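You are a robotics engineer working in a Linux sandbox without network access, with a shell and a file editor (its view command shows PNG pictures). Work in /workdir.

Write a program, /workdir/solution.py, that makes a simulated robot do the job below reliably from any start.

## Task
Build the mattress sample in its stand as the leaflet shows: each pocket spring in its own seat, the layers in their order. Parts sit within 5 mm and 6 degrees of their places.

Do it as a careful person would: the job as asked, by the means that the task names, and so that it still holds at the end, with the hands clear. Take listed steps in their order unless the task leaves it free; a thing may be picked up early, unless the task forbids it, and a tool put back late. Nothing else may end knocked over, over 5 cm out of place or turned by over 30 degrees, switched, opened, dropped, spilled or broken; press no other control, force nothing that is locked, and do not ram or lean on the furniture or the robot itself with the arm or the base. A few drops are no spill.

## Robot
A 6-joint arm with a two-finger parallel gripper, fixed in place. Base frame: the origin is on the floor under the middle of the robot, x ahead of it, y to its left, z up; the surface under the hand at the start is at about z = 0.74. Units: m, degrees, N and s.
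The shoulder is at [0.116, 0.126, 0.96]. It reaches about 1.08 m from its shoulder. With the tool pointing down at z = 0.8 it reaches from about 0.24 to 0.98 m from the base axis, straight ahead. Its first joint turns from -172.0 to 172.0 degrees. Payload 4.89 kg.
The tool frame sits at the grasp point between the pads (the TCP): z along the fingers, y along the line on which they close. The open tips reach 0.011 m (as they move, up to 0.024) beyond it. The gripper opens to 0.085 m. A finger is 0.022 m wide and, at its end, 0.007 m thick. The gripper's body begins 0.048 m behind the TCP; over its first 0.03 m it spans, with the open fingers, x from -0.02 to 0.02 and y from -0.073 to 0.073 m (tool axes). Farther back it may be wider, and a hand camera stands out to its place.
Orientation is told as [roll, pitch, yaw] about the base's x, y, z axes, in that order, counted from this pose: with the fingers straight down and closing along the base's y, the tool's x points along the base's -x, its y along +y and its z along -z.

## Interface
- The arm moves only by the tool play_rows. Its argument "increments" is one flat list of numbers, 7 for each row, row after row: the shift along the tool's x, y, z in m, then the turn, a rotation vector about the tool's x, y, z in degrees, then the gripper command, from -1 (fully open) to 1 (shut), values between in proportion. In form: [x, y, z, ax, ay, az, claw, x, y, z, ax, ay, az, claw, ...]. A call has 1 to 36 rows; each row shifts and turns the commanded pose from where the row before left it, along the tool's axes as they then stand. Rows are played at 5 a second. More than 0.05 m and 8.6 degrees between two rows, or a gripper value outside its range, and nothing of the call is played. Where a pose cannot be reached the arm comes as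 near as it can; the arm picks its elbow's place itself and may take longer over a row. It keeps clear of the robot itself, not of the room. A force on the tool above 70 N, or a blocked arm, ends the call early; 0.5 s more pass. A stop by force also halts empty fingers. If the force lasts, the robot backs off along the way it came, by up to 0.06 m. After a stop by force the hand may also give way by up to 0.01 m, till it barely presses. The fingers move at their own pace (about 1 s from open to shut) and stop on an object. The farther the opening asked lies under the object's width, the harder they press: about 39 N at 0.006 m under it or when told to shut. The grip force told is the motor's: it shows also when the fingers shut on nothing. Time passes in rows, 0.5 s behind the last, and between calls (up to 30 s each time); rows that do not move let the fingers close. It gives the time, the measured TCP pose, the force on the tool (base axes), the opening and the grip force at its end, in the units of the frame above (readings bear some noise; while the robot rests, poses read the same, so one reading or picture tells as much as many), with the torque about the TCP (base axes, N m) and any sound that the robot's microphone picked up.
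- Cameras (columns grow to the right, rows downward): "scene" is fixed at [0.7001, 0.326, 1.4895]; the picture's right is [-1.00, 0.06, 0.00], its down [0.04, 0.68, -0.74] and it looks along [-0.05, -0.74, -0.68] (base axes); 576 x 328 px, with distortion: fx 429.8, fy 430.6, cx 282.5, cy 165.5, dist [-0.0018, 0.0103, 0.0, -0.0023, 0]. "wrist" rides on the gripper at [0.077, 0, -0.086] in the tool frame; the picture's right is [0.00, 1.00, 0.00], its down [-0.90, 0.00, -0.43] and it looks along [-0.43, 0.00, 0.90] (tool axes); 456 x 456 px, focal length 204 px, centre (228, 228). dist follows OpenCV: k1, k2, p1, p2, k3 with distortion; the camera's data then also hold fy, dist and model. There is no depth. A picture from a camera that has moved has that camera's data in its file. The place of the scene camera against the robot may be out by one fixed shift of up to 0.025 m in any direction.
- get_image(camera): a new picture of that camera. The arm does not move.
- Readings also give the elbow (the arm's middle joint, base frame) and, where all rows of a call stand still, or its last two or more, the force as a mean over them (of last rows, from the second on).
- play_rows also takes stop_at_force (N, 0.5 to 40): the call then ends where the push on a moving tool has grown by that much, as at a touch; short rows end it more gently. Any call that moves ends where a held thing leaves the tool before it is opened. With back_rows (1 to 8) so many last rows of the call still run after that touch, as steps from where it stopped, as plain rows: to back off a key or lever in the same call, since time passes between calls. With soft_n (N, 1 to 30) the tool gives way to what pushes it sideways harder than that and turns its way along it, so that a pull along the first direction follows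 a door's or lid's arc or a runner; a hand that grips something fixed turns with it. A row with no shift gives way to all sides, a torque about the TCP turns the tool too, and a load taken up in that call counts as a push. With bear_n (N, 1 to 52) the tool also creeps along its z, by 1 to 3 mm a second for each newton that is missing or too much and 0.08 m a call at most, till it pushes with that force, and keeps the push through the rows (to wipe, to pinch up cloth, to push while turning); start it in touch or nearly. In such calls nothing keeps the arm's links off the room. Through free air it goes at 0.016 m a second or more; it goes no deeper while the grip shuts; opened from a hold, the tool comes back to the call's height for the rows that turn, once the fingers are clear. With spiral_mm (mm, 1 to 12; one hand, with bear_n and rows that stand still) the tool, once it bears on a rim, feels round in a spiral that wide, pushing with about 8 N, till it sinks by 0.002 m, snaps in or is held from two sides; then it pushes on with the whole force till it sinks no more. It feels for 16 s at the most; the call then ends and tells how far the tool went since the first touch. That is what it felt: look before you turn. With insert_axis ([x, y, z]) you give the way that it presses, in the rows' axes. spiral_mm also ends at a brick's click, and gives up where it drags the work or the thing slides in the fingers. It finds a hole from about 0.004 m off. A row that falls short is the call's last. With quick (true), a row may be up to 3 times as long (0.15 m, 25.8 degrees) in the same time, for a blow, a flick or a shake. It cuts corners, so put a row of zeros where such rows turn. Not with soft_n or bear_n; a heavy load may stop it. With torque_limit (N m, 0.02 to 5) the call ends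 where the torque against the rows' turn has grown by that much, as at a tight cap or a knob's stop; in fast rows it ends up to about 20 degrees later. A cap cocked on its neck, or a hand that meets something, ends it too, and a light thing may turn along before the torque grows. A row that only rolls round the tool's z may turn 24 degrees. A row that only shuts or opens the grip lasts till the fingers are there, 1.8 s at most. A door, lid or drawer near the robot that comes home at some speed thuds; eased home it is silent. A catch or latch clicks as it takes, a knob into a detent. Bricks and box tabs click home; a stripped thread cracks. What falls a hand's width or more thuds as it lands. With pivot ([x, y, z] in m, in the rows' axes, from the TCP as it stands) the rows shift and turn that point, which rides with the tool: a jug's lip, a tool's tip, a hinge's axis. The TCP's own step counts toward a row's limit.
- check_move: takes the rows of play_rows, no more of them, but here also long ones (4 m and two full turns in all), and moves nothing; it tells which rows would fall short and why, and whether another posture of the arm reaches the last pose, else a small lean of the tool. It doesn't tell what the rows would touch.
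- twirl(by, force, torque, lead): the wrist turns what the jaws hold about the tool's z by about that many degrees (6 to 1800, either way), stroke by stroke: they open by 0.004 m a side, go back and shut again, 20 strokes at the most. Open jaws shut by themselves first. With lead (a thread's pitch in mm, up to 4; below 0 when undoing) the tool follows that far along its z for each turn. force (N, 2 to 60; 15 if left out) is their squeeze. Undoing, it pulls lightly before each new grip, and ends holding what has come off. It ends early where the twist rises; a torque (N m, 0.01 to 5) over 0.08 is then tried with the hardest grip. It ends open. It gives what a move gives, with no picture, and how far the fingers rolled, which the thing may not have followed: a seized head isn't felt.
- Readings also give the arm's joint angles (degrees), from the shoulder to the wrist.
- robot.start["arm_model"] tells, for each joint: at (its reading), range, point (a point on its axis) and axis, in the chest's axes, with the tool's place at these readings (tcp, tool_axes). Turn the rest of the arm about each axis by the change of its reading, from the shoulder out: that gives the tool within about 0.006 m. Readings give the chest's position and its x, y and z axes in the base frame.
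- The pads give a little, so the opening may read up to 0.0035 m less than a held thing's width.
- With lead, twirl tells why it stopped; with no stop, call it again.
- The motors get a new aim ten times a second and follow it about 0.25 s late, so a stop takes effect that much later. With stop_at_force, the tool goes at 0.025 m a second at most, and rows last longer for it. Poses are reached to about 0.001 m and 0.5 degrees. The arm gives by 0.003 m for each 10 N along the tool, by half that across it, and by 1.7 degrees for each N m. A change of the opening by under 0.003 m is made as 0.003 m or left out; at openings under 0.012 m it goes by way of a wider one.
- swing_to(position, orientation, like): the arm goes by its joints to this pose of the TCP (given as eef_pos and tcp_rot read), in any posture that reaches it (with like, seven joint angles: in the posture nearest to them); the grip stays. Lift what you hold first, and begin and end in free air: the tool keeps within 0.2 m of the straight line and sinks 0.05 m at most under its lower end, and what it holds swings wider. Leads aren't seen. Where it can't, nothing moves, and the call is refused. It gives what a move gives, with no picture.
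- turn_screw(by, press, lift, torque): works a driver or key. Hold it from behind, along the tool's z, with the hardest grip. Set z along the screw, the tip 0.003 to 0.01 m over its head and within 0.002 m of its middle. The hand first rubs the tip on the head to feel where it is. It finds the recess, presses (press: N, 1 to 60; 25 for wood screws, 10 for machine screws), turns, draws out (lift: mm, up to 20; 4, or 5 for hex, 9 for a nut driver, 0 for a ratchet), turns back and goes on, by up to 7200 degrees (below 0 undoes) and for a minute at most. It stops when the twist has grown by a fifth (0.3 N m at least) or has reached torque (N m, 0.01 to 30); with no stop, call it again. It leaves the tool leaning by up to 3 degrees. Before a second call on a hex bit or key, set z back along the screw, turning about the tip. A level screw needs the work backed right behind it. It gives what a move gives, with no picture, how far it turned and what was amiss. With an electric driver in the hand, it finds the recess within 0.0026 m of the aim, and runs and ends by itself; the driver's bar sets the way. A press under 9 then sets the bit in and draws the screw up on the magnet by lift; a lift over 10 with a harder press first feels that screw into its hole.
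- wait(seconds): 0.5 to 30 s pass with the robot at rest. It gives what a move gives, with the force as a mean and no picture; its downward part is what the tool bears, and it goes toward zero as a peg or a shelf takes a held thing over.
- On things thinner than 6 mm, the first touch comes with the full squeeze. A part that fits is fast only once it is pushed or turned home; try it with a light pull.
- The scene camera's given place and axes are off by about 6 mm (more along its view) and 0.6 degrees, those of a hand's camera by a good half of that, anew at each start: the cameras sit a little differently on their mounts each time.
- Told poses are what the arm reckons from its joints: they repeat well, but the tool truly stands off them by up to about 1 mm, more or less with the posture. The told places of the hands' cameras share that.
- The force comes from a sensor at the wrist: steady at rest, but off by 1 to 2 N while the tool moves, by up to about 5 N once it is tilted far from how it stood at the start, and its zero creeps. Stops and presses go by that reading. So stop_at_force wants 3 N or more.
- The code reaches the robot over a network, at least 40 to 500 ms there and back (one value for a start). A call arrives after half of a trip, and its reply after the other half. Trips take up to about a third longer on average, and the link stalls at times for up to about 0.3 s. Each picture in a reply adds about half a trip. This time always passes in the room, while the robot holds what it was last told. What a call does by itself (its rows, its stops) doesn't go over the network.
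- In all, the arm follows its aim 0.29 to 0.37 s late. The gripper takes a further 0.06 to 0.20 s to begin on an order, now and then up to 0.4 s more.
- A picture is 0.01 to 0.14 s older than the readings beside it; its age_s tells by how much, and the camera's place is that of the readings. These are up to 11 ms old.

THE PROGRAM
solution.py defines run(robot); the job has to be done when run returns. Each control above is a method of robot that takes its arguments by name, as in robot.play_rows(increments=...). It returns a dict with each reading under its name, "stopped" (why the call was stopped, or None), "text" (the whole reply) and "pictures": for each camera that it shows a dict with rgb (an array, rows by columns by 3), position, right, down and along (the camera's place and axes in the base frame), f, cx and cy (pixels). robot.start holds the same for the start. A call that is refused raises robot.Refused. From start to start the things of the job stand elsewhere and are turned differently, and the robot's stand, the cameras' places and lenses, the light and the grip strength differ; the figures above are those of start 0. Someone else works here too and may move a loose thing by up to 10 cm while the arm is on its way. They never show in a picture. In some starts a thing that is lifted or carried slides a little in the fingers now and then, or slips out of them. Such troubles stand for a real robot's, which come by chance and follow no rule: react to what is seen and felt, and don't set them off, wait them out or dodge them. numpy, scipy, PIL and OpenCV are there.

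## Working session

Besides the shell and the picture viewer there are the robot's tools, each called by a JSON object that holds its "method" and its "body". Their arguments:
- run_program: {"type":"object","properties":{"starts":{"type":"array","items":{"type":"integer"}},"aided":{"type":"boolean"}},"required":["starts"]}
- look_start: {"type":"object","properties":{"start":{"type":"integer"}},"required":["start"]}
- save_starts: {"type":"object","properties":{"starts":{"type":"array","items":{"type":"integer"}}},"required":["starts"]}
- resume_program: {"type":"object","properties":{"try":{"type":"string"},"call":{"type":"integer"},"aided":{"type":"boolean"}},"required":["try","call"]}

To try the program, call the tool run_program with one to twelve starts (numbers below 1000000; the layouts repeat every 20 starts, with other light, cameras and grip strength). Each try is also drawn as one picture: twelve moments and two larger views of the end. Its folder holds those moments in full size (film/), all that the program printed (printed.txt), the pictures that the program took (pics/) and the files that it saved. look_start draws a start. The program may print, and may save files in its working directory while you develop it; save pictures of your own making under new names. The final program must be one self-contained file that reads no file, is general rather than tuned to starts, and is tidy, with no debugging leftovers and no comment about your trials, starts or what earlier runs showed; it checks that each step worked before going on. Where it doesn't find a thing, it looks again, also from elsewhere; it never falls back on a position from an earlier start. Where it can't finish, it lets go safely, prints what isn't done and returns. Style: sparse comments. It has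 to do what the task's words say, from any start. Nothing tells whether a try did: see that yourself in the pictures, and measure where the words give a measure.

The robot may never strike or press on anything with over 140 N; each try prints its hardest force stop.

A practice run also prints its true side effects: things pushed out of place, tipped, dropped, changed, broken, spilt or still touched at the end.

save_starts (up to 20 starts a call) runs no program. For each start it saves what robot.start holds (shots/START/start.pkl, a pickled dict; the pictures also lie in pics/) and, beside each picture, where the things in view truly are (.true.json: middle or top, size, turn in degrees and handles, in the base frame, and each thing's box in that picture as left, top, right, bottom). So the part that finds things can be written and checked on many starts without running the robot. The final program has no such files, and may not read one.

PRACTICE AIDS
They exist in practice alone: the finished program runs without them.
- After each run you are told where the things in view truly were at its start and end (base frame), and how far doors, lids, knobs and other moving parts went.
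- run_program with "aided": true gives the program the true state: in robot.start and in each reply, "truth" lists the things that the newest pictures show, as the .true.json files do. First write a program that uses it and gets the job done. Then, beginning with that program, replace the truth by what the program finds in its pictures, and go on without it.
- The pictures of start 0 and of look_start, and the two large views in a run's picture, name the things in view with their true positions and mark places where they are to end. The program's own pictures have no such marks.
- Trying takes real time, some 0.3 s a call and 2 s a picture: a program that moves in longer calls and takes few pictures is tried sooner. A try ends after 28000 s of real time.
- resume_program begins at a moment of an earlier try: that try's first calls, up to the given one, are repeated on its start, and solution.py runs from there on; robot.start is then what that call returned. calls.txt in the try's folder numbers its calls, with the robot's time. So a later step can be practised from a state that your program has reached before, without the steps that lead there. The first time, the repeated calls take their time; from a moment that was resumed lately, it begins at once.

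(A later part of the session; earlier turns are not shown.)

```bash
cd /workdir && cat src/b_vision.py
```

```text
# ---------------------------------------------------------------- vision

FLAT = (0.03, 0.03, 0.0002, 0.03, 0.03, 10)
SNUG = (0.001, 0.001, 0.0002, 0.03, 0.03, 0.4)
LOOSE = (0.003, 0.003, 0.003, 2, 2, 2)
FREE = (0.01, 0.01, 0.01, 8, 8, 8)
GOOD, FAIR, POOR = 0.75, 0.62, 0.5
VIVID = ("green", "yellow", "blue")
OUTLINE_BIAS = pose((0, -0.00045, -0.0002))
RANDOM = np.random.default_rng(0)


class View:
    COARSE = 3

    def __init__(self, picture, tool=None, opening=OPEN, mount=None):
        self.rgb = cv2.GaussianBlur(np.asarray(picture["rgb"], np.float32), (0, 0), 0.6)
        self.told = pose(picture["position"])
        axes = np.c_[picture["right"], picture["down"], picture["along"]]
        self.told[:3, :3] = Rotation.from_matrix(axes).as_matrix()
        self.focal = np.array([picture["f"], picture.get("fy", picture["f"])])
        self.centre = np.array([picture["cx"], picture["cy"]]) - 0.5
        self.size = np.array(self.rgb.shape[1::-1])
        self.radial = picture.get("dist", (0, 0))[:2]
        self.tool = tool
        self.hand = [] if tool is None else [s.moved(tool) for s in hand_solids(opening)]
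        self.grey, self.maps = np.median(self.rgb.reshape(-1, 3), 0), {}
        self.set_mount(np.eye(4) if mount is None else mount)
        self.hide([])

    def set_mount(self, mount):
        self.camera = self.told @ mount
        self.eye = self.camera[:3, 3]
        u, v = np.meshgrid(*[np.arange(0, n, self.COARSE) + 1.0 for n in self.size])
        self.rays = np.dstack([(np.dstack([u, v]) - self.centre) / self.focal, np.ones_like(u)]) @ self.camera[:3, :3].T
        self.depths = {}

    def project(self, points):
        q = (points - self.eye) @ self.camera[:3, :3]
        xy = q[..., :2] / np.maximum(q[..., 2:], 0.01)
        if any(self.radial):
            r2 = np.minimum((xy ** 2).sum(-1, keepdims=True), 1)
            xy = xy * (1 + self.radial[0] * r2 + self.radial[1] * r2 ** 2)
        return xy * self.focal + self.centre, q[..., 2]

    def hide(self, solids):
        """Notes how far the camera sees before the hand or these solids block it."""
        reach = np.full(self.rays.shape[:2], 9, np.float32)
        for solid in self.hand + solids:
            if solid.distance(self.eye) > 0.012:
                if solid not in self.depths:
                    self.depths[solid] = solid.depth(self.eye, self.rays).astype(np.float32)
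                reach = np.minimum(reach, self.depths[solid])
        self.reach = cv2.erode(reach, np.ones((3, 3), np.uint8))

    def sight(self, points):
        """The pixels of points, and whether each is in the open."""
        uv, depth = self.project(points)
        pixel = np.clip(np.rint(uv), 0, self.size - 1).astype(int)
        u, v = pixel[..., 0], pixel[..., 1]
        framed = ((uv > 3) & (uv < self.size - 4)).all(-1) & (depth > 0.02)
        return u, v, framed & (depth < self.reach[v // self.COARSE, u // self.COARSE] + 0.012)

    def balance(self, table_points):
        u, v, seen = self.sight(table_points)
        if seen.sum() > 20:
            self.grey, self.maps = np.median(self.rgb[v[seen], u[seen]], 0), {}

    def map(self, colour):
        if colour not in self.maps:
            self.maps[colour] = self.likeness(colour).astype(np.float32)
        return self.maps[colour]

    def likeness(self, colour):
        """How well each pixel, taken against the table's grey, fits the colour."""
        rgb = np.log((cv2.GaussianBlur(self.rgb, (0, 0), 1.0) + 4) / (self.grey + 4))
        light, red, blue = rgb.mean(2), rgb[..., 0] - rgb[..., 1], rgb[..., 2] - rgb[..., 1]
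        if colour == "blue":
            return ramp(blue - red, 0.25, 0.42)
        if colour == "green":
            return ramp(-red, 0.06, 0.14) * ramp(-blue, 0.02, 0.09)
        if colour == "yellow":
            return ramp(-blue - 2 * np.maximum(red, 0), 0.12, 0.28) * ramp(light, -0.9, -0.6) * ramp(red, -0.12, -0.06)
        if colour == "wood":
            return ramp(red, 0.08, 0.18) * ramp(red - blue, 0.2, 0.4) * ramp(red + 0.4 * blue, -0.05, 0.05)
        if colour == "slate":
            return ramp(-light, 0.12, 0.3) * ramp(blue, -0.01, 0.05) * ramp(red - blue, -0.35, -0.25)
        if colour == "print":
            detail = np.abs(rgb - cv2.GaussianBlur(rgb, (0, 0), 3)).mean(2)
            return ramp(cv2.GaussianBlur(np.minimum(detail, 0.03), (0, 0), 5), 0.008, 0.016)
        bright = min(0.3, 0.9 * np.log(255 / self.grey.mean()))
        return ramp(light, 0.05 * bright, bright) * ramp(-np.hypot(red, blue), -0.16, -0.08)

    def find_edges(self, points, tangents, kinds, span, colour):
        """Offsets across an outline to the edges that the picture shows, with their strength."""
        uv = self.project(points)[0]
        along = unit(self.project(points + 0.0005 * tangents)[0] - uv)
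        across = np.c_[-along[:, 1], along[:, 0]]
        steps = np.arange(-span - 1.5, span + 1.6, 0.5)
        line = uv[:, None] + steps[:, None] * across[:, None]
        profile = sum(cv2.remap(self.rgb, (line + k * along[:, None]).astype(np.float32), None, cv2.INTER_LINEAR,
                                borderMode=cv2.BORDER_REPLICATE) for k in (-1.5, 0, 1.5)) / 3
        level = profile.mean((1, 2))[:, None] + 40
        slope = profile[:, 3:-1] - profile[:, 1:-3]
        grey = profile.mean(2)
        dip = (grey[:, 4:] + grey[:, :-4]) / 2 - grey[:, 2:-2]
        contrast = np.sqrt((slope ** 2).mean(2))
        responses = (contrast, slope.mean(2), 2 * dip, -dip, contrast)
        response = np.maximum(np.choose(kinds[:, None], responses), 0) / level
        left, mid, right = response[:, :-2], response[:, 1:-1], response[:, 2:]
        strength = ramp(mid, 0.005, 1) ** 0.5 * ((mid >= left) & (mid > right))
        if colour in VIVID:
            own = cv2.remap(self.map(colour), line.astype(np.float32), None, cv2.INTER_LINEAR, borderMode=cv2.BORDER_REPLICATE)
            strength *= 0.2 + np.abs(own[:, 6:] - own[:, :-6])
        offsets = steps[3:-3] + 0.25 * (left - right) / np.minimum(left - 2 * mid + right, -1e-9)
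        best = np.arange(len(uv)), (strength * np.exp(-(steps[3:-3] / span) ** 2)).argmax(1)
        return across, np.clip(offsets[best], -span, span), ramp(mid[best], 0.008, 0.035) * (strength[best] > 0)


def edge_terms(shape, T, view, span):
    """Per open outline sample: offset in pixels, weight, derivatives by the shape's and the camera's pose, tangent."""
    local, tangents, kinds = shape.outline(view, T)
    seen = view.sight(apply(T, local))[2]
    if seen.sum() < 4:
        return np.zeros(0), np.zeros(0), np.zeros((0, 12)), np.zeros((0, 3))
    local, tangents, points = local[seen], tangents[seen], apply(T, local[seen])
    across, offset, weight = view.find_edges(points, tangents @ T[:3, :3].T, kinds[seen], span, shape.colour)
    q = (points - view.eye) @ view.camera[:3, :3]
    g = np.c_[across * view.focal, -(across * view.focal * q[:, :2]).sum(1) / q[:, 2]] / q[:, 2:]
    own = g @ view.camera[:3, :3].T @ T[:3, :3]
    return offset, weight, np.c_[own, np.cross(local, own), -g, -np.cross(q, g)], tangents


def all_terms(shape, T, views, span):
    return [np.concatenate(column) for column in zip(*(edge_terms(shape, T, view, span) for view in views))]


def robust_step(terms, prior, drift, span):
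    offset, weight, J, _ = terms
    step, scale, J = np.zeros(len(prior)), 0.3 + 0.5 * span, J[:, :len(prior)]
    for _ in range(4):
        w = weight / (1 + ((offset - J @ step) / scale) ** 2) ** 2
        step = np.linalg.solve((J.T * w) @ J + np.diag(prior), J.T @ (w * offset) - prior * drift)
    return step


def prior_of(spread):
    return 1 / np.r_[spread[:3], np.radians(spread[3:])] ** 2


def fit(shape, guess, views, spread, spans=(6, 4, 3, 2, 2)):
    """Refines a pose. spread: how far it may be off along (m) and about (degrees) its own axes."""
    T = guess
    for span in spans:
        step = robust_step(all_terms(shape, T, views, span), prior_of(spread), to_twist(inverse(guess) @ T), span)
        T = T @ from_twist(step)
    return T


def support(shape, T, views):
    """How well the open outline lies on edges, lengthwise and crosswise alike; low where little of it shows."""
    offset, weight, _, tangents = all_terms(shape, T, views, 2)
    if not len(offset):
        return 0.0
    agree = weight * np.exp(-(offset / 1.4) ** 2)
    lengthwise = (np.abs(tangents[:, 0]) > 0.9) | shape.round
    shares = [agree[group].mean() for group in (lengthwise, ~lengthwise) if group.sum() >= 10] or [0.0]
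    return np.prod(shares) ** (1 / len(shares)) * min(len(offset) / (0.25 * len(shape.outline(views[0], T)[0]) + 1), 1)


def exposure(shape, T, views):
    """The share of the outline that the best view would show."""
    return max(view.sight(apply(T, shape.outline(view, T)[0]))[2].sum() / max(len(shape.outline(view, T)[0]), 1) for view in views)


def calibrate(guess, views):
    """Fits the stand and the wrist camera's seat on its mount together."""
    T, mount = guess, np.eye(4)
    prior = np.r_[prior_of(FLAT), prior_of((0.003, 0.003, 0.004, 0.3, 0.3, 0.3))]
    for span in (12, 10, 8, 6, 4, 3, 2, 2):
        drift = np.r_[to_twist(inverse(guess) @ T), to_twist(mount)]
        step = robust_step(all_terms(STAND, T, views, span), prior, drift, span)
        T, mount = T @ from_twist(step[:6]), mount @ from_twist(step[6:])
        for view in views:
            view.set_mount(mount)
    return T, mount @ OUTLINE_BIAS


def coloured(points, views, colour):
    """Mean likeness of each row of points over the views that show them, and how many do."""
    total = count = 0
    for view in views:
        u, v, seen = view.sight(points)
        total, count = total + (view.map(colour)[v, u] * seen).sum(-1), count + seen.sum(-1)
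    return total / np.maximum(count, 1), count / points.shape[-2]


def colour_merit(shape, poses, views):
    share, shown = coloured(apply(poses, shape.inside), views, shape.colour)
    return (share - 0.6 * coloured(apply(poses, shape.around), views, shape.colour)[0]) * np.minimum(shown / 0.6, 1)


def propose(shape, views, centres, turns, spread, count=10):
    """Distinct poses near the given centres and turns that the colours fit best."""
    radius, least = (0.043, 0.15) if shape is STAND else (0.012, 0.5)
    share, shown = coloured(centres[:, None] + ring(radius, shape.inside[:, 2].mean(), 8), views, shape.colour)
    centres = centres[(share > least) & (shown > 0.5)]
    if not len(centres):
        return []
    picks = RANDOM.permutation(len(centres) * len(turns))[:60000]
    poses = shifted(turns[picks % len(turns)], centres[picks // len(turns)])
    poses = poses[np.argsort(-coloured(apply(poses, shape.inside[::3]), views, shape.colour)[0])[:12000]]
    merit = colour_merit(shape, poses, views)
    marks = apply(poses, shape.inside[[0, -1]].mean(0) + np.outer((-1, 1), np.ptp(shape.inside, axis=0) / 2))
    jitter = np.minimum(np.r_[spread[:3], np.radians(spread[3:])], [0.008] * 3 + [0.12] * 3)
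    chosen = []
    while len(chosen) < count and merit.max() > 0.1:
        best = merit.argmax()
        merit[np.linalg.norm(marks - marks[best], axis=2).max(1) < 0.025] = 0
        T = poses[best]
        for scale in (1, 1, 0.6, 0.6, 0.3, 0.3):
            tries = T @ from_twist(RANDOM.normal(size=(150, 6)) * jitter * scale * (np.arange(150) > 0)[:, None])
            T = tries[colour_merit(shape, tries, views).argmax()]
        chosen.append(T)
    return chosen


def rate(shape, T, views):
    return support(shape, T, views) * ramp(coloured(apply(T, shape.inside), views, shape.colour)[0], 0.1, 0.5)


def best_fit(shape, guesses, views, spread, plausible=lambda T: True):
    fitted = filter(plausible, (fit(shape, T, views, spread, (8, 6, 4, 3, 2, 2)) for T in guesses))
    return max(((rate(shape, T, views), T) for T in fitted), key=lambda c: c[0], default=(0, None))


def slid(T):
    """Guesses along a long shape's length, where its outline tells least."""
    return [T @ pose((x, 0, 0)) for x in np.arange(-3, 4) * 0.01]


def search(shape, views, centres, turns, spread, plausible=lambda T: True):
    """The rating and the pose of the best match for a shape."""
    guesses = propose(shape, views, centres, turns, spread)
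    if shape.one_sided and spread is FREE:
        guesses += [T @ pose(roll=180) for T in guesses]
    best = best_fit(shape, guesses, views, spread, plausible)
    if best[0] > 0.3 and not shape.round:
        return max(best, best_fit(shape, slid(best[1]), views, spread, plausible), key=lambda c: c[0])
    return best


def spins(step, full=180, start=0.0, pitch=0.0):
    return np.array([pose(yaw=start + yaw, pitch=pitch) for yaw in np.arange(0, full, step)])


def patch(T, x, y, heights, step):
    """Points over the table within ranges x and y of a frame."""
    points = apply(T, grid(np.arange(*x, step), np.arange(*y, step), np.zeros(1)))
    return np.vstack([np.c_[points[:, :2], np.full(len(points), TABLE + h)] for h in heights])
```

```bash
cd /workdir && cat src/c_world.py
```

```text
# ---------------------------------------------------------------- what is where

class Thing:
    def __init__(self, shape):
        self.shape, self.last_seen = shape, None
        self.put(None)

    def put(self, T):
        self.pose = T
        self.solids = [] if T is None else [s.moved(T) for s in self.shape.solids]
        self.last_seen = self.last_seen if T is None else T


def levelled(shape, T):
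    """The same pose with z up where the shape allows, and a spring's y level."""
    if T[2, 2] < 0 and not shape.one_sided:
        T = T @ pose(roll=180)
    return T @ pose(yaw=np.degrees(np.arctan2(-T[2, 1], -T[2, 0]))) if shape.round else T


def aligned(shape, T, like):
    """The pose that means the same for the shape and is turned most like another."""
    if not shape.one_sided and T[:3, 2] @ like[:3, 2] < 0:
        T = T @ pose(roll=180)
    yaw = heading(inverse(T) @ like)
    return T @ pose(yaw=yaw if shape.round else 180 * round(yaw / 180))


def misfit(shape, T, place):
    """How far a part is from a place, in m and degrees."""
    return apart(T, place), turn_between(aligned(shape, T, place), place)


class World:
    STEPS = ((FOAM,), (WHITE, BLUE, BLUE, WHITE), (FELT,), (LATEX,), (QUILT,))

    def __init__(self):
        self.stand, self.leaflet = Thing(STAND), Thing(LEAFLET)
        self.parts = [Thing(shape) for step in self.STEPS for shape in step]

    def solids(self, without=None):
        return [s for thing in (self.stand, self.leaflet, *self.parts) if thing is not without for s in thing.solids]

    def places(self):
        """For each step of the leaflet, the shapes and their poses in the stand."""
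        steps, level = [], BOARD
        for shapes in self.STEPS:
            frame, xs, height = self.stand.pose, (0,), shapes[0].height
            if shapes[0].round:
                xs, level, foam = SEATS, level - SEAT_DEPTH, self.holder(*steps[0][0])
                if foam:
                    frame = pose((*foam.pose[:2, 3], TABLE), heading(frame) + wrap(2 * (heading(foam.pose) - heading(frame))) / 2)
            steps.append([(shape, frame @ pose((x, 0, level + height / 2))) for shape, x in zip(shapes, xs)])
            level += height
        return steps

    def progress(self):
        """The parts that sit right, and the next step's free places as (step, index)."""
        seated = []
        for number, step in enumerate(self.places()):
            holders = [self.holder(*place) for place in step]
            seated += filter(None, holders)
            if not all(holders):
                return seated, [(number, i) for i, holder in enumerate(holders) if not holder]
        return seated, []

    def place(self, slot):
        return self.places()[slot[0]][slot[1]]

    def holder(self, shape, place):
        for part in self.parts:
            if part.shape is shape and part.pose is not None:
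                off, turn = misfit(shape, part.pose, place)
                if off < 0.0042 and turn < 4.5:
                    return part
        return None

    def in_stand(self, part):
        if part.pose is None:
            return False
        points = apply(inverse(self.stand.pose) @ part.pose, part.shape.hull)
        return bool((np.abs(points[:, :2]) < (0.135, 0.036)).all(1).any())

    def covered(self, part):
        """Whether another part lies on this one."""
        above = apply(part.pose, part.shape.hull * 0.8) + np.outer((0.012, 0.025), (0, 0, 1))[:, None]
        higher = [p for p in self.parts if p.pose is not None and p.pose[2, 3] > part.pose[2, 3] + 0.008]
        return clearance(above, [s for p in higher for s in p.solids]) < 0

    def lost(self):
        return [part for part in self.parts if part.pose is None]

    def prepare(self, views, thing):
        for view in views:
            view.hide(self.solids(without=thing))

    def balance(self, view):
        view.hide(self.solids())
        view.balance(patch(self.stand.pose, (-0.55, 0.55), (-0.25, 0.3), (0,), 0.012))

    def move_stand(self, T):
        T = T if T[:2, 1] @ T[:2, 3] > 0 else T @ pose(yaw=180)
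        if self.stand.pose is not None:
            change = T @ inverse(self.stand.pose)
            for part in filter(self.in_stand, self.parts):
                part.put(change @ part.pose)
        self.stand.put(T)

    def stand_stays(self, view):
        self.prepare([view], self.stand)
        T = fit(STAND, self.stand.pose, [view], SNUG, (2, 2))
        return exposure(STAND, T, [view]) < 0.25 or support(STAND, T, [view]) > POOR

    def track_stand(self, views):
        """Follows the stand in views from several sides; tells whether it was seen."""
        self.prepare(views, self.stand)
        rating, T = best_fit(STAND, [self.stand.pose], views, FLAT)
        if rating < GOOD:
            rating, T = search(STAND, views, patch(T, (-0.15, 0.15), (-0.15, 0.15), (0,), 0.008), spins(4), FLAT)
        if rating > FAIR:
            self.move_stand(T)
        return rating > FAIR

    def find_leaflet(self, views):
        self.prepare(views, self.leaflet)
        behind = patch(self.stand.pose, (-0.35, 0.35), (0.12, 0.45), (0,), 0.015)
        rating, T = search(LEAFLET, views, behind, spins(5, 61, heading(self.stand.pose) - 30), FLAT)
        if rating > POOR:
            self.leaflet.put(T)

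    def resting(self, part):
        """The part's pose set exactly level, if it stands on the table or in its place, and its play there."""
        if tilt(part.pose) < 4 and abs(part.pose[2, 3] - TABLE - part.shape.height / 2) < 0.004:
            return pose((*part.pose[:2, 3], TABLE + part.shape.height / 2), heading(part.pose)), FLAT
        for shape, place in sum(self.places(), []):
            if self.holder(shape, place) is part:
                return pose((*part.pose[:2, 3], place[2, 3]), heading(part.pose)), SNUG
        return part.pose, LOOSE

    def track(self, part, views):
        """Checks a part at its known pose; tells whether it is there, or None where too little shows."""
        self.prepare(views, part)
        shape, (guess, play) = part.shape, self.resting(part)
        if exposure(shape, guess, views) < 0.45:
            return None
        T = fit(shape, guess, views, play, (2, 2) if play is SNUG else (6, 4, 3, 2, 2))
        rating = support(shape, T, views)
        if rating < GOOD:
            free = fit(shape, guess, views, LOOSE)
            rating, T = max((rating, T), (support(shape, free, views) - 0.15, free), key=lambda c: c[0])
        if rating < FAIR or not self.plausible(part, T):
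            return False
        part.put(levelled(shape, T))
        return True

    def take_stock(self, views):
        """Checks the known things in views from several sides, and searches them for the others."""
        if self.leaflet.pose is None:
            self.find_leaflet(views)
        for part in self.parts[::-1]:
            if part.pose is not None and self.track(part, views) is False:
                part.put(None)
        area = patch(self.stand.pose, (-0.75, 0.75), (-0.4, 0.55), (0,), 0.008)
        for part in sorted(self.lost(), key=lambda p: (p.shape.colour == "white", p.shape.round)):
            self.find(part, views, area)

    def plausible(self, part, T):
        """Parts neither sink into the table nor into each other."""
        points = apply(T, np.r_[part.shape.hull, 0.1 * part.shape.hull[::5]])
        return points[:, 2].min() > TABLE - 0.005 and clearance(points, self.solids(without=part)) > -0.009

    def find(self, part, views, area):
        """Looks for a part where it last was, then over an area: standing as usual first, then in any attitude."""
        self.prepare(views, part)
        shape, plausible = part.shape, lambda T: self.plausible(part, T)
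        attitudes = [(area + [0, 0, shape.height / 2], spins(180 if shape.round else 4), FLAT)]
        if shape.round:
            attitudes.append((area + [0, 0, shape.width / 2], spins(8, pitch=90), (0.0005, 0.02, 0.02, 10, 2, 0.1)))
        space = np.vstack([area[RANDOM.random(len(area)) < 0.5] + [0, 0, h] for h in np.arange(0.012, 0.22, 0.009)])
        turns = from_twist(np.c_[np.zeros((3000, 3)), Rotation.random(3000, random_state=0).as_rotvec()])
        best = best_fit(shape, [] if part.last_seen is None else [part.last_seen], views, LOOSE, plausible)
        for centres, turns, spread in attitudes + [(space, turns, FREE)]:
            best = max(best, search(shape, views, centres, turns, spread, plausible), key=lambda c: c[0])
            if best[0] > GOOD:
                break
        part.put(levelled(shape, best[1]) if best[0] > POOR else None)
```

```bash
cd /workdir && cat src/d_arm.py src/e_plan.py
```

```text
# ---------------------------------------------------------------- the arm

class Trouble(Exception):
    """A step did not work; the job takes stock and tries again."""


@lru_cache(maxsize=None)
def hand_points(opening, step):
    return np.vstack([s.surface(step) for s in hand_solids(opening)])


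class Arm:
    UPPER, FOREARM, SIDE, WRIST, HAND = 0.425, 0.392, 0.134, 0.1, 0.242
    # The first joint's limit beside the robot's mast, by the upper arm's lean.
    MAST = ((26, 35, 40, 46, 61), (-107, -112, -115, -121, -145))

    def __init__(self, robot):
        self.robot = robot
        self.base = np.add(robot.start["chest position"], robot.start["arm_model"]["point"][0])
        self.body = Solid.between((-0.15, -0.17, 0.5), (0.2, 0.17, 1.1))
        self.asked = OPEN
        self.read(robot.start)
        self.aim = self.tool

    def read(self, reply):
        roll, pitch, yaw = reply["tcp_rot"]
        self.tool = pose(reply["eef_pos"], yaw, pitch, roll) @ DOWN
        self.opening, self.squeeze = reply["width"], reply["grasp_force"]
        self.stopped = reply["stopped"]

    def posture(self, tools):
        """For tool poses: the margin to the arm's limits in degrees, the last joint, and points along the links."""
        along = tools[:, :3, 2]
        wrist = tools[:, :3, 3] - self.HAND * along - self.base
        radius = np.maximum(np.hypot(wrist[:, 0], wrist[:, 1]), 0.2)
        turn = np.arctan2(wrist[:, 1], wrist[:, 0]) - np.arcsin(self.SIDE / radius)
        out = np.c_[np.cos(turn), np.sin(turn), 0 * turn]
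        left = np.cross([0, 0, 1], out)
        axis = unit(np.cross(along, left))
        end = wrist - self.WRIST * axis - self.SIDE * left
        span = np.linalg.norm(end, axis=1)
        rise = np.arccos(np.clip((self.UPPER ** 2 + span ** 2 - self.FOREARM ** 2) / (2 * self.UPPER * span), -1, 1))
        lean = np.arctan2((end * out).sum(1), end[:, 2]) - rise
        roll = np.degrees(np.arctan2((np.cross(tools[:, :3, 0], axis) * along).sum(1), -(axis * tools[:, :3, 0]).sum(1)))
        margin = np.min([np.degrees(turn) - np.interp(np.degrees(lean), *self.MAST), 2 * np.degrees(rise) - 12,
                         172 - np.abs(roll), 200 * (radius - 0.3)], axis=0)
        elbow = self.UPPER * (np.sin(lean)[:, None] * out + np.cos(lean)[:, None] * [0, 0, 1])
        links = [wrist - 0.5 * self.WRIST * axis, end + self.SIDE * left, end + 0.06 * left, end, (2 * end + elbow) / 3]
        return margin, roll, np.stack(links, 1) + self.base

    def rows(self, path, openings=None):
        steps = inverse(np.concatenate([self.aim[None], path[:-1]])) @ path
        turns = Rotation.from_matrix(steps[:, :3, :3]).as_rotvec(degrees=True)
        openings = np.full(len(path), self.asked) if openings is None else openings
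        return np.c_[steps[:, :3, 3], turns, 1 - 2 * openings / OPEN]

    def agrees(self, path):
        """Whether the robot's own check lets the path pass."""
        coarse = path[np.unique(np.linspace(0, len(path) - 1, 30).round().astype(int))]
        try:
            return "fall short" not in self.robot.check_move(increments=self.rows(coarse).ravel().tolist())["text"]
        except self.robot.Refused:
            return False

    def follow(self, path, **options):
        """Plays a path; ends early, with self.stopped set, at a touch or a slip."""
        rows = self.rows(np.concatenate([path, path[-1:]]))
        for start in range(0, len(rows), 36):
            reply = self.robot.play_rows(increments=rows[start:start + 36].ravel().tolist(), **options)
            self.read(reply)
            self.aim = self.tool.copy()
            if turn_between(path[-1], self.tool) < 0.6:
                # The reading lags small turns, so rows count mostly from the commanded orientation.
                self.aim[:3, :3] = between(path[-1], self.tool, 4)[0, :3, :3]
            if self.stopped:
                return
            if "out of reach" in reply["text"]:
                raise Trouble("a pose was out of reach")

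    def go(self, goal, step=0.025, **options):
        count = int(max(apart(self.tool, goal) / step, turn_between(self.tool, goal) / 5)) + 1
        self.follow(between(self.aim, goal, count), **options)

    def feel(self, goal, force):
        """Goes slowly, and tells whether a touch ended the move."""
        self.go(goal, 0.005, stop_at_force=force)
        return bool(self.stopped)

    def grip(self, opening):
        self.asked = opening
        self.follow(self.aim[None])

    def let_go(self):
        """Opens slowly, since a soft part springs back and can catch on fingers that leave fast."""
        self.asked = READY
        openings = np.r_[np.arange(SHUT + 0.003, 0.06, 0.003), 0.066, [READY] * 4]
        self.read(self.robot.play_rows(increments=self.rows(np.array([self.aim] * len(openings)), openings).ravel().tolist()))
        self.aim[:3, 3] = self.tool[:3, 3]

    def holds(self):
        """Soft parts push back only weakly, so a low reading is taken again."""
        if self.squeeze < 1:
            self.squeeze = self.robot.wait(seconds=0.5)["grasp_force"]
        return self.squeeze >= 1

    def picture(self, camera):
        return self.robot.get_image(camera=camera)["pictures"][camera]


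# ---------------------------------------------------------------- planning

HOVER, LIFT = 0.075, 0.025
# Grips that cost more only serve to shift a part on the table.
FIRM = 2.9


def grips(shape):
    """Ways to hold a part, plainest first: a cost, and the tool's pose in the part's frame.

    The wrist camera should see a seat or an end of a held layer.
    """
    if shape.round:
        holds = ((0, 0.03, 0), (3, 0.03, 0.012), (4, 0, 0), (5, 0, 0.012))
        ways = [(cost + abs(pitch) / 15, pose((0, 0, level), pitch=pitch) @ pose((0, 0, back)))
                for (cost, level, back), pitch in product(holds, range(-90, 91, 15))]
    else:
        ways = []
        for pitch, shift in product((0, 15, -15, 30, 45, 60), (0, -0.012, -0.025, -0.04, -0.06, -0.08, 0.02, 0.04, 0.06, 0.08)):
            a = np.radians(pitch)
            height = (0.011 + tip_travel(SHUT)) * np.cos(a) + 0.011 * abs(np.sin(a)) + 0.001 - shape.height / 2
            T = pose((shift, 0, height), pitch=pitch)
            ends = apply(inverse(T @ DOWN), np.array([[-0.128, 0, shape.height / 2], [0.128, 0, shape.height / 2]]))
            sight = np.degrees(np.arctan2(ends[:, 0] - 0.077, ends[:, 2] + 0.086))
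            blind = shape is not FOAM and not ((sight < 17.5) & (sight > -57)).any()
            ways.append((abs(pitch) / 15 + 20 * abs(shift) + 600 * shift ** 2 + 3 * blind, T))
    return [(cost, T @ DOWN) for cost, T in sorted(ways, key=lambda way: way[0])]


def crowding(room):
    return 3 * ramp(0.008 - room, 0, 0.005)


def turn_path(start, goal, spin):
    """Orientations from start to goal, by share of the way, turning about the vertical the short or long way."""
    change = Rotation.from_matrix(goal[:3, :3] @ start[:3, :3].T)
    yaw = wrap(2 * np.degrees(np.arctan2(*change.as_quat()[2:])))
    swing = (Rotation.from_euler("z", -yaw, degrees=True) * change).as_rotvec()
    yaw -= spin * 360 * np.sign(yaw)

    def at(share):
        turn = Rotation.from_rotvec(np.outer(share, (0, 0, np.radians(yaw)))) * Rotation.from_rotvec(np.outer(share, swing))
        return turn.as_matrix() @ start[:3, :3]
    return abs(yaw) + np.degrees(np.linalg.norm(swing)), at


class Planner:
    def __init__(self, arm, world):
        self.arm, self.world = arm, world
        self.whim = 0.0

    def obstacles(self, without=None):
        return self.world.solids(without) + [self.arm.body]

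    def room(self, tool, rise, solids):
        """The open hand's clearance on its way straight down to a pose; negative where it cannot go."""
        if tool[2, 2] > -0.45 or apply(tool, hand_points(0.05, 0.02))[:, 2].min() < TABLE:
            return -1
        tools = np.array([raised(tool, z) for z in np.linspace(0, rise, int(rise / 0.012) + 2)])
        margin, _, links = self.arm.posture(tools)
        if margin.min() < 0.7 or links[..., 2].min() < TABLE + 0.07 or clearance(links, solids, 0.07) < 0.07:
            return -1
        return clearance(apply(tools, hand_points(READY, 0.007)), solids, 0.01)

    def routes(self, start, goal, part=None, seat=None):
        """Clear paths between two tool poses, cheapest first. A part in the hand travels low."""
        a, b = start[:3, 3], goal[:3, 3]
        solids = self.obstacles(part)
        hand = hand_points(READY, 0.02)
        laden = hand if part is None else np.r_[hand, apply(seat, part.shape.hull)]
        under = 0 if part is None else TABLE - (laden @ start[:3, :3].T)[:, 2].min()
        vias = (a + b)[:2] / 2 + grid(*[np.arange(-3, 4) * 0.09] * 2)
        detours = np.linalg.norm(vias - a[:2], axis=1) + np.linalg.norm(vias - b[:2], axis=1) - np.linalg.norm((a - b)[:2])
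        vias = [(0, a[:2], 0), (0, b[:2], 1)] + [(0.08, v, share) for v in vias[detours < 0.3] for share in (1, 0.5, 0)]
        floors = [z for z in np.arange(0.82, 1.12, 0.035) if z > min(a[2], b[2])] + [0]
        options = []
        for (turn, at), floor, (cost, via, share) in product([turn_path(start, goal, spin) for spin in (0, 1)], floors, vias):
            first, second = max(floor, a[2]), max(floor, b[2])
            corners = np.array([a, [*a[:2], first], [*via, first], [*via, second], [*b[:2], second], b])
            lengths = np.linalg.norm(np.diff(corners, axis=0), axis=1)
            shares = np.array([0, 0, share, share, 1, 1])
            effort = lengths + 0.001 * turn * np.diff(shares)
            drop = 0 if part is None else (corners[1:, 2] + corners[:-1, 2]) / 2 - under
            options.append((cost + (effort * (1 + 6 * drop)).sum(), corners, lengths, shares, turn, at))
        for _, corners, lengths, shares, turn, at in sorted(options, key=lambda option: option[0]):
            counts = np.ceil(np.maximum(lengths / 0.025, np.diff(shares) * turn / 6) - 1e-6).astype(int)
            along = np.concatenate([[0]] + [leg + np.r_[np.arange(1, n + 1), n] / n for leg, n in enumerate(counts) if n])
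            path = np.tile(np.eye(4), (len(along), 1, 1))
            path[:, :3, 3] = np.stack([np.interp(along, range(6), c) for c in corners.T], 1)
            path[:, :3, :3] = at(np.interp(along, range(6), shares))
            margin, roll, links = self.arm.posture(path)
            if margin.min() < min(0, margin[0] - 0.2) or np.abs(np.diff(roll)).max(initial=0) > 90:
                continue
            level = (along >= 1) & (along <= 4) & (along > 0)
            if level.any() and clearance(apply(path[level], laden), solids, 0.018) < 0.018:
                continue
            if clearance(apply(path[along > 4], hand) if along[-1] > 4 else b, solids, 0.002) < 0.002:
                continue
            if clearance(links, solids, 0.065) >= 0.065:
                yield path

    def viewpoints(self, spot, yaw):
        """Tool poses from which the wrist camera looks down on a spot, best first."""
        azimuth = max(np.arctan2(spot[1], spot[0]), np.radians(-65))
        inward = unit(0.55 * np.array([np.cos(azimuth), np.sin(azimuth), 0]) - [*spot[:2], 0])
        for back in np.arange(0, 0.45, 0.06):
            lean = from_twist(np.r_[0, 0, 0, 0.7 * np.arctan2(back, 0.4) * np.cross([0, 0, 1], inward)])
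            tool = shifted(lean @ pose(yaw=yaw) @ DOWN, [*spot[:2], 1.135] + back * inward) @ pose((-0.077, 0, 0.086))
            if self.arm.posture(tool[None])[0][0] > 1:
                yield tool

    def variants(self, shape, T):
        """The poses that mean the same for this shape."""
        if not shape.round:
            return [T, T @ pose(yaw=180)]
        if tilt(T) < 10:
            T = T @ pose(yaw=heading(self.world.stand.pose) - heading(T))
        ends = [T] if tilt(T) < 45 else [T, T @ pose(roll=180)]
        return [end @ turn for end in ends for turn in spins(15, 360)]

    def targets(self, part, slot):
        """Poses to put a part in, with their costs: its slot or, without one, a free spot on the table."""
        shape, stand = part.shape, self.world.stand.pose
        if slot:
            place = self.world.place(slot)[1]
            x = (inverse(stand) @ place)[0, 3]
            if not shape.round:
                return [(0, place), (0, place @ pose(yaw=180))]
            # From beyond a post the wrist camera cannot see an outer seat.
            turns = product(((0, 0), (1.5 if abs(x) > 0.05 else 0.2, 180)), ((0, 0), (0.6, -20), (0.6, 20)))
            return [(a + b, place @ pose(yaw=180 * (x < 0) + side + skew)) for (a, side), (b, skew) in turns]
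        rests = [(0, y, shape.height / 2, spins(45, 360)) for y in (-0.15, -0.19, 0.15)]
        if shape.round:
            # A spring that has to stay lying goes along the stand's front, where a leaning hand can stand it up.
            rests += [(5, y, shape.width / 2, spins(180, 360, pitch=pitch)) for y in (-0.15, -0.19) for pitch in (90, -90)]
        solids, found = self.obstacles(part), []
        for x, (cost, y, height, turns) in product((0, -0.1, 0.1, -0.2, 0.2), rests):
            spot = stand @ pose((x, y, height))
            ease = self.arm.posture((pose(spot[:3, 3], np.degrees(np.arctan2(spot[1, 3], spot[0, 3]))) @ DOWN)[None])[0][0]
            for T in spot @ turns:
                if ease > 3 and apart(T, part.pose) > 0.06 and clearance(apply(T, shape.hull), solids) > 0.035:
                    found.append((cost + 3 * apart(T, part.pose) + ramp(12 - ease, 0, 9), T))
        return found

    def headroom(self, part, target, slot):
        """How far above its target a part moves in."""
        if not slot:
            return 0.04
        return 0.122 if part.shape.round else max(TABLE + RIM + 0.022 - target[2, 3] + part.shape.height / 2, 0.022)

    def landings(self, part, seat, slot, targets):
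        """The targets that the hand can serve, holding the part so, with their costs; cheapest first."""
        solids, count = self.obstacles(part), 0
        for cost, target in sorted(targets, key=lambda t: t[0]):
            room = self.room(target @ inverse(seat), max(self.headroom(part, target, slot), 0.06), solids)
            if room > 0.003:
                yield cost + crowding(room) + self.whim * RANDOM.random(), target
                count += 1
                if count == 6:
                    return

    def approaches(self, part, seat, slot, target, start):
        """Where the hand stops to look before it puts the part down: beside the stand, or else above the target."""
        above = raised(target @ inverse(seat), self.headroom(part, target, slot))
        beside = [shifted(above, side * self.world.stand.pose[:3, 1]) for side in (-0.09, 0.09)] if slot else []
        solids = self.obstacles(part)

        def over_things(T):
            low = raised(T @ seat, TABLE + 0.03 + part.shape.height / 2 - (T @ seat)[2, 3])
            return clearance(apply(low, part.shape.hull), solids) < 0

        stops = sorted(beside, key=lambda T: (over_things(T), apart(T, start))) + [above]
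        return [T for T in stops if self.arm.posture(between(above, T, 4))[0].min() > 0.3]

    def grasp(self, part, slot):
        """The tool's pose and its grip for taking a part so that it can go to the slot, or None."""
        targets, solids = self.targets(part, slot), self.obstacles()
        best, least = None, np.inf
        for cost, grip in grips(part.shape):
            if cost >= least or (slot and cost > FIRM):
                break
            rooms = [(T @ grip, self.room(T @ grip, HOVER, solids)) for T in self.variants(part.shape, part.pose)]
            picks = [(crowding(room) + self.whim * RANDOM.random() + turn_between(self.arm.tool, tool) / 400, tool)
                     for tool, room in rooms if room > 0.003]
            seat = inverse(grip)
            landings = list(self.landings(part, seat, slot, targets)) if picks else []
            pairs = [(cost + a + b + self.wrist_travel(tool, target @ grip) / 300, tool, target)
                     for (a, tool), (b, target) in product(picks, landings)]
            for total, tool, target in sorted(pairs, key=lambda pair: pair[0])[:2]:
                start = raised(tool, LIFT)
                stops = self.approaches(part, seat, slot, target, start) if total < least else []
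                if any(self.linked(start, stop, part, seat) for stop in stops) and self.linked(self.arm.tool, raised(tool, HOVER)):
                    best, least = (tool, grip), total
        return best

    def linked(self, *journey):
        return next(self.routes(*journey), None) is not None

    def wrist_travel(self, a, b):
        return np.ptp(self.arm.posture(np.array([a, b]))[1])

    def next_move(self):
        """The part to take, its slot (None for a spot on the table) and the grasp."""
        world = self.world
        seated, slots = world.progress()
        loose = [p for p in world.parts if p not in seated and p.pose is not None]
        strays = [p for p in loose if world.in_stand(p)]
        wanted = []
        for slot in slots:
            shape, place = world.place(slot)
            wanted += [(p, slot) for p in sorted(loose, key=lambda p: apart(p.pose, place)) if p.shape is shape]
        moves = [(p, slot) for p, slot in wanted if not strays or strays == [p]]
        moves += [(p, None) for p in strays or dict.fromkeys(p for p, _ in wanted)]
        near = [other for other in loose if any(other is not p and apart(other.pose, p.pose) < 0.16 for p, _ in moves)]
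        for part, slot in moves + [(p, None) for p in near]:
            grasp = None if world.covered(part) else self.grasp(part, slot)
            if grasp:
                return part, slot, *grasp
        raise Trouble("no part of the next step can be taken")
```

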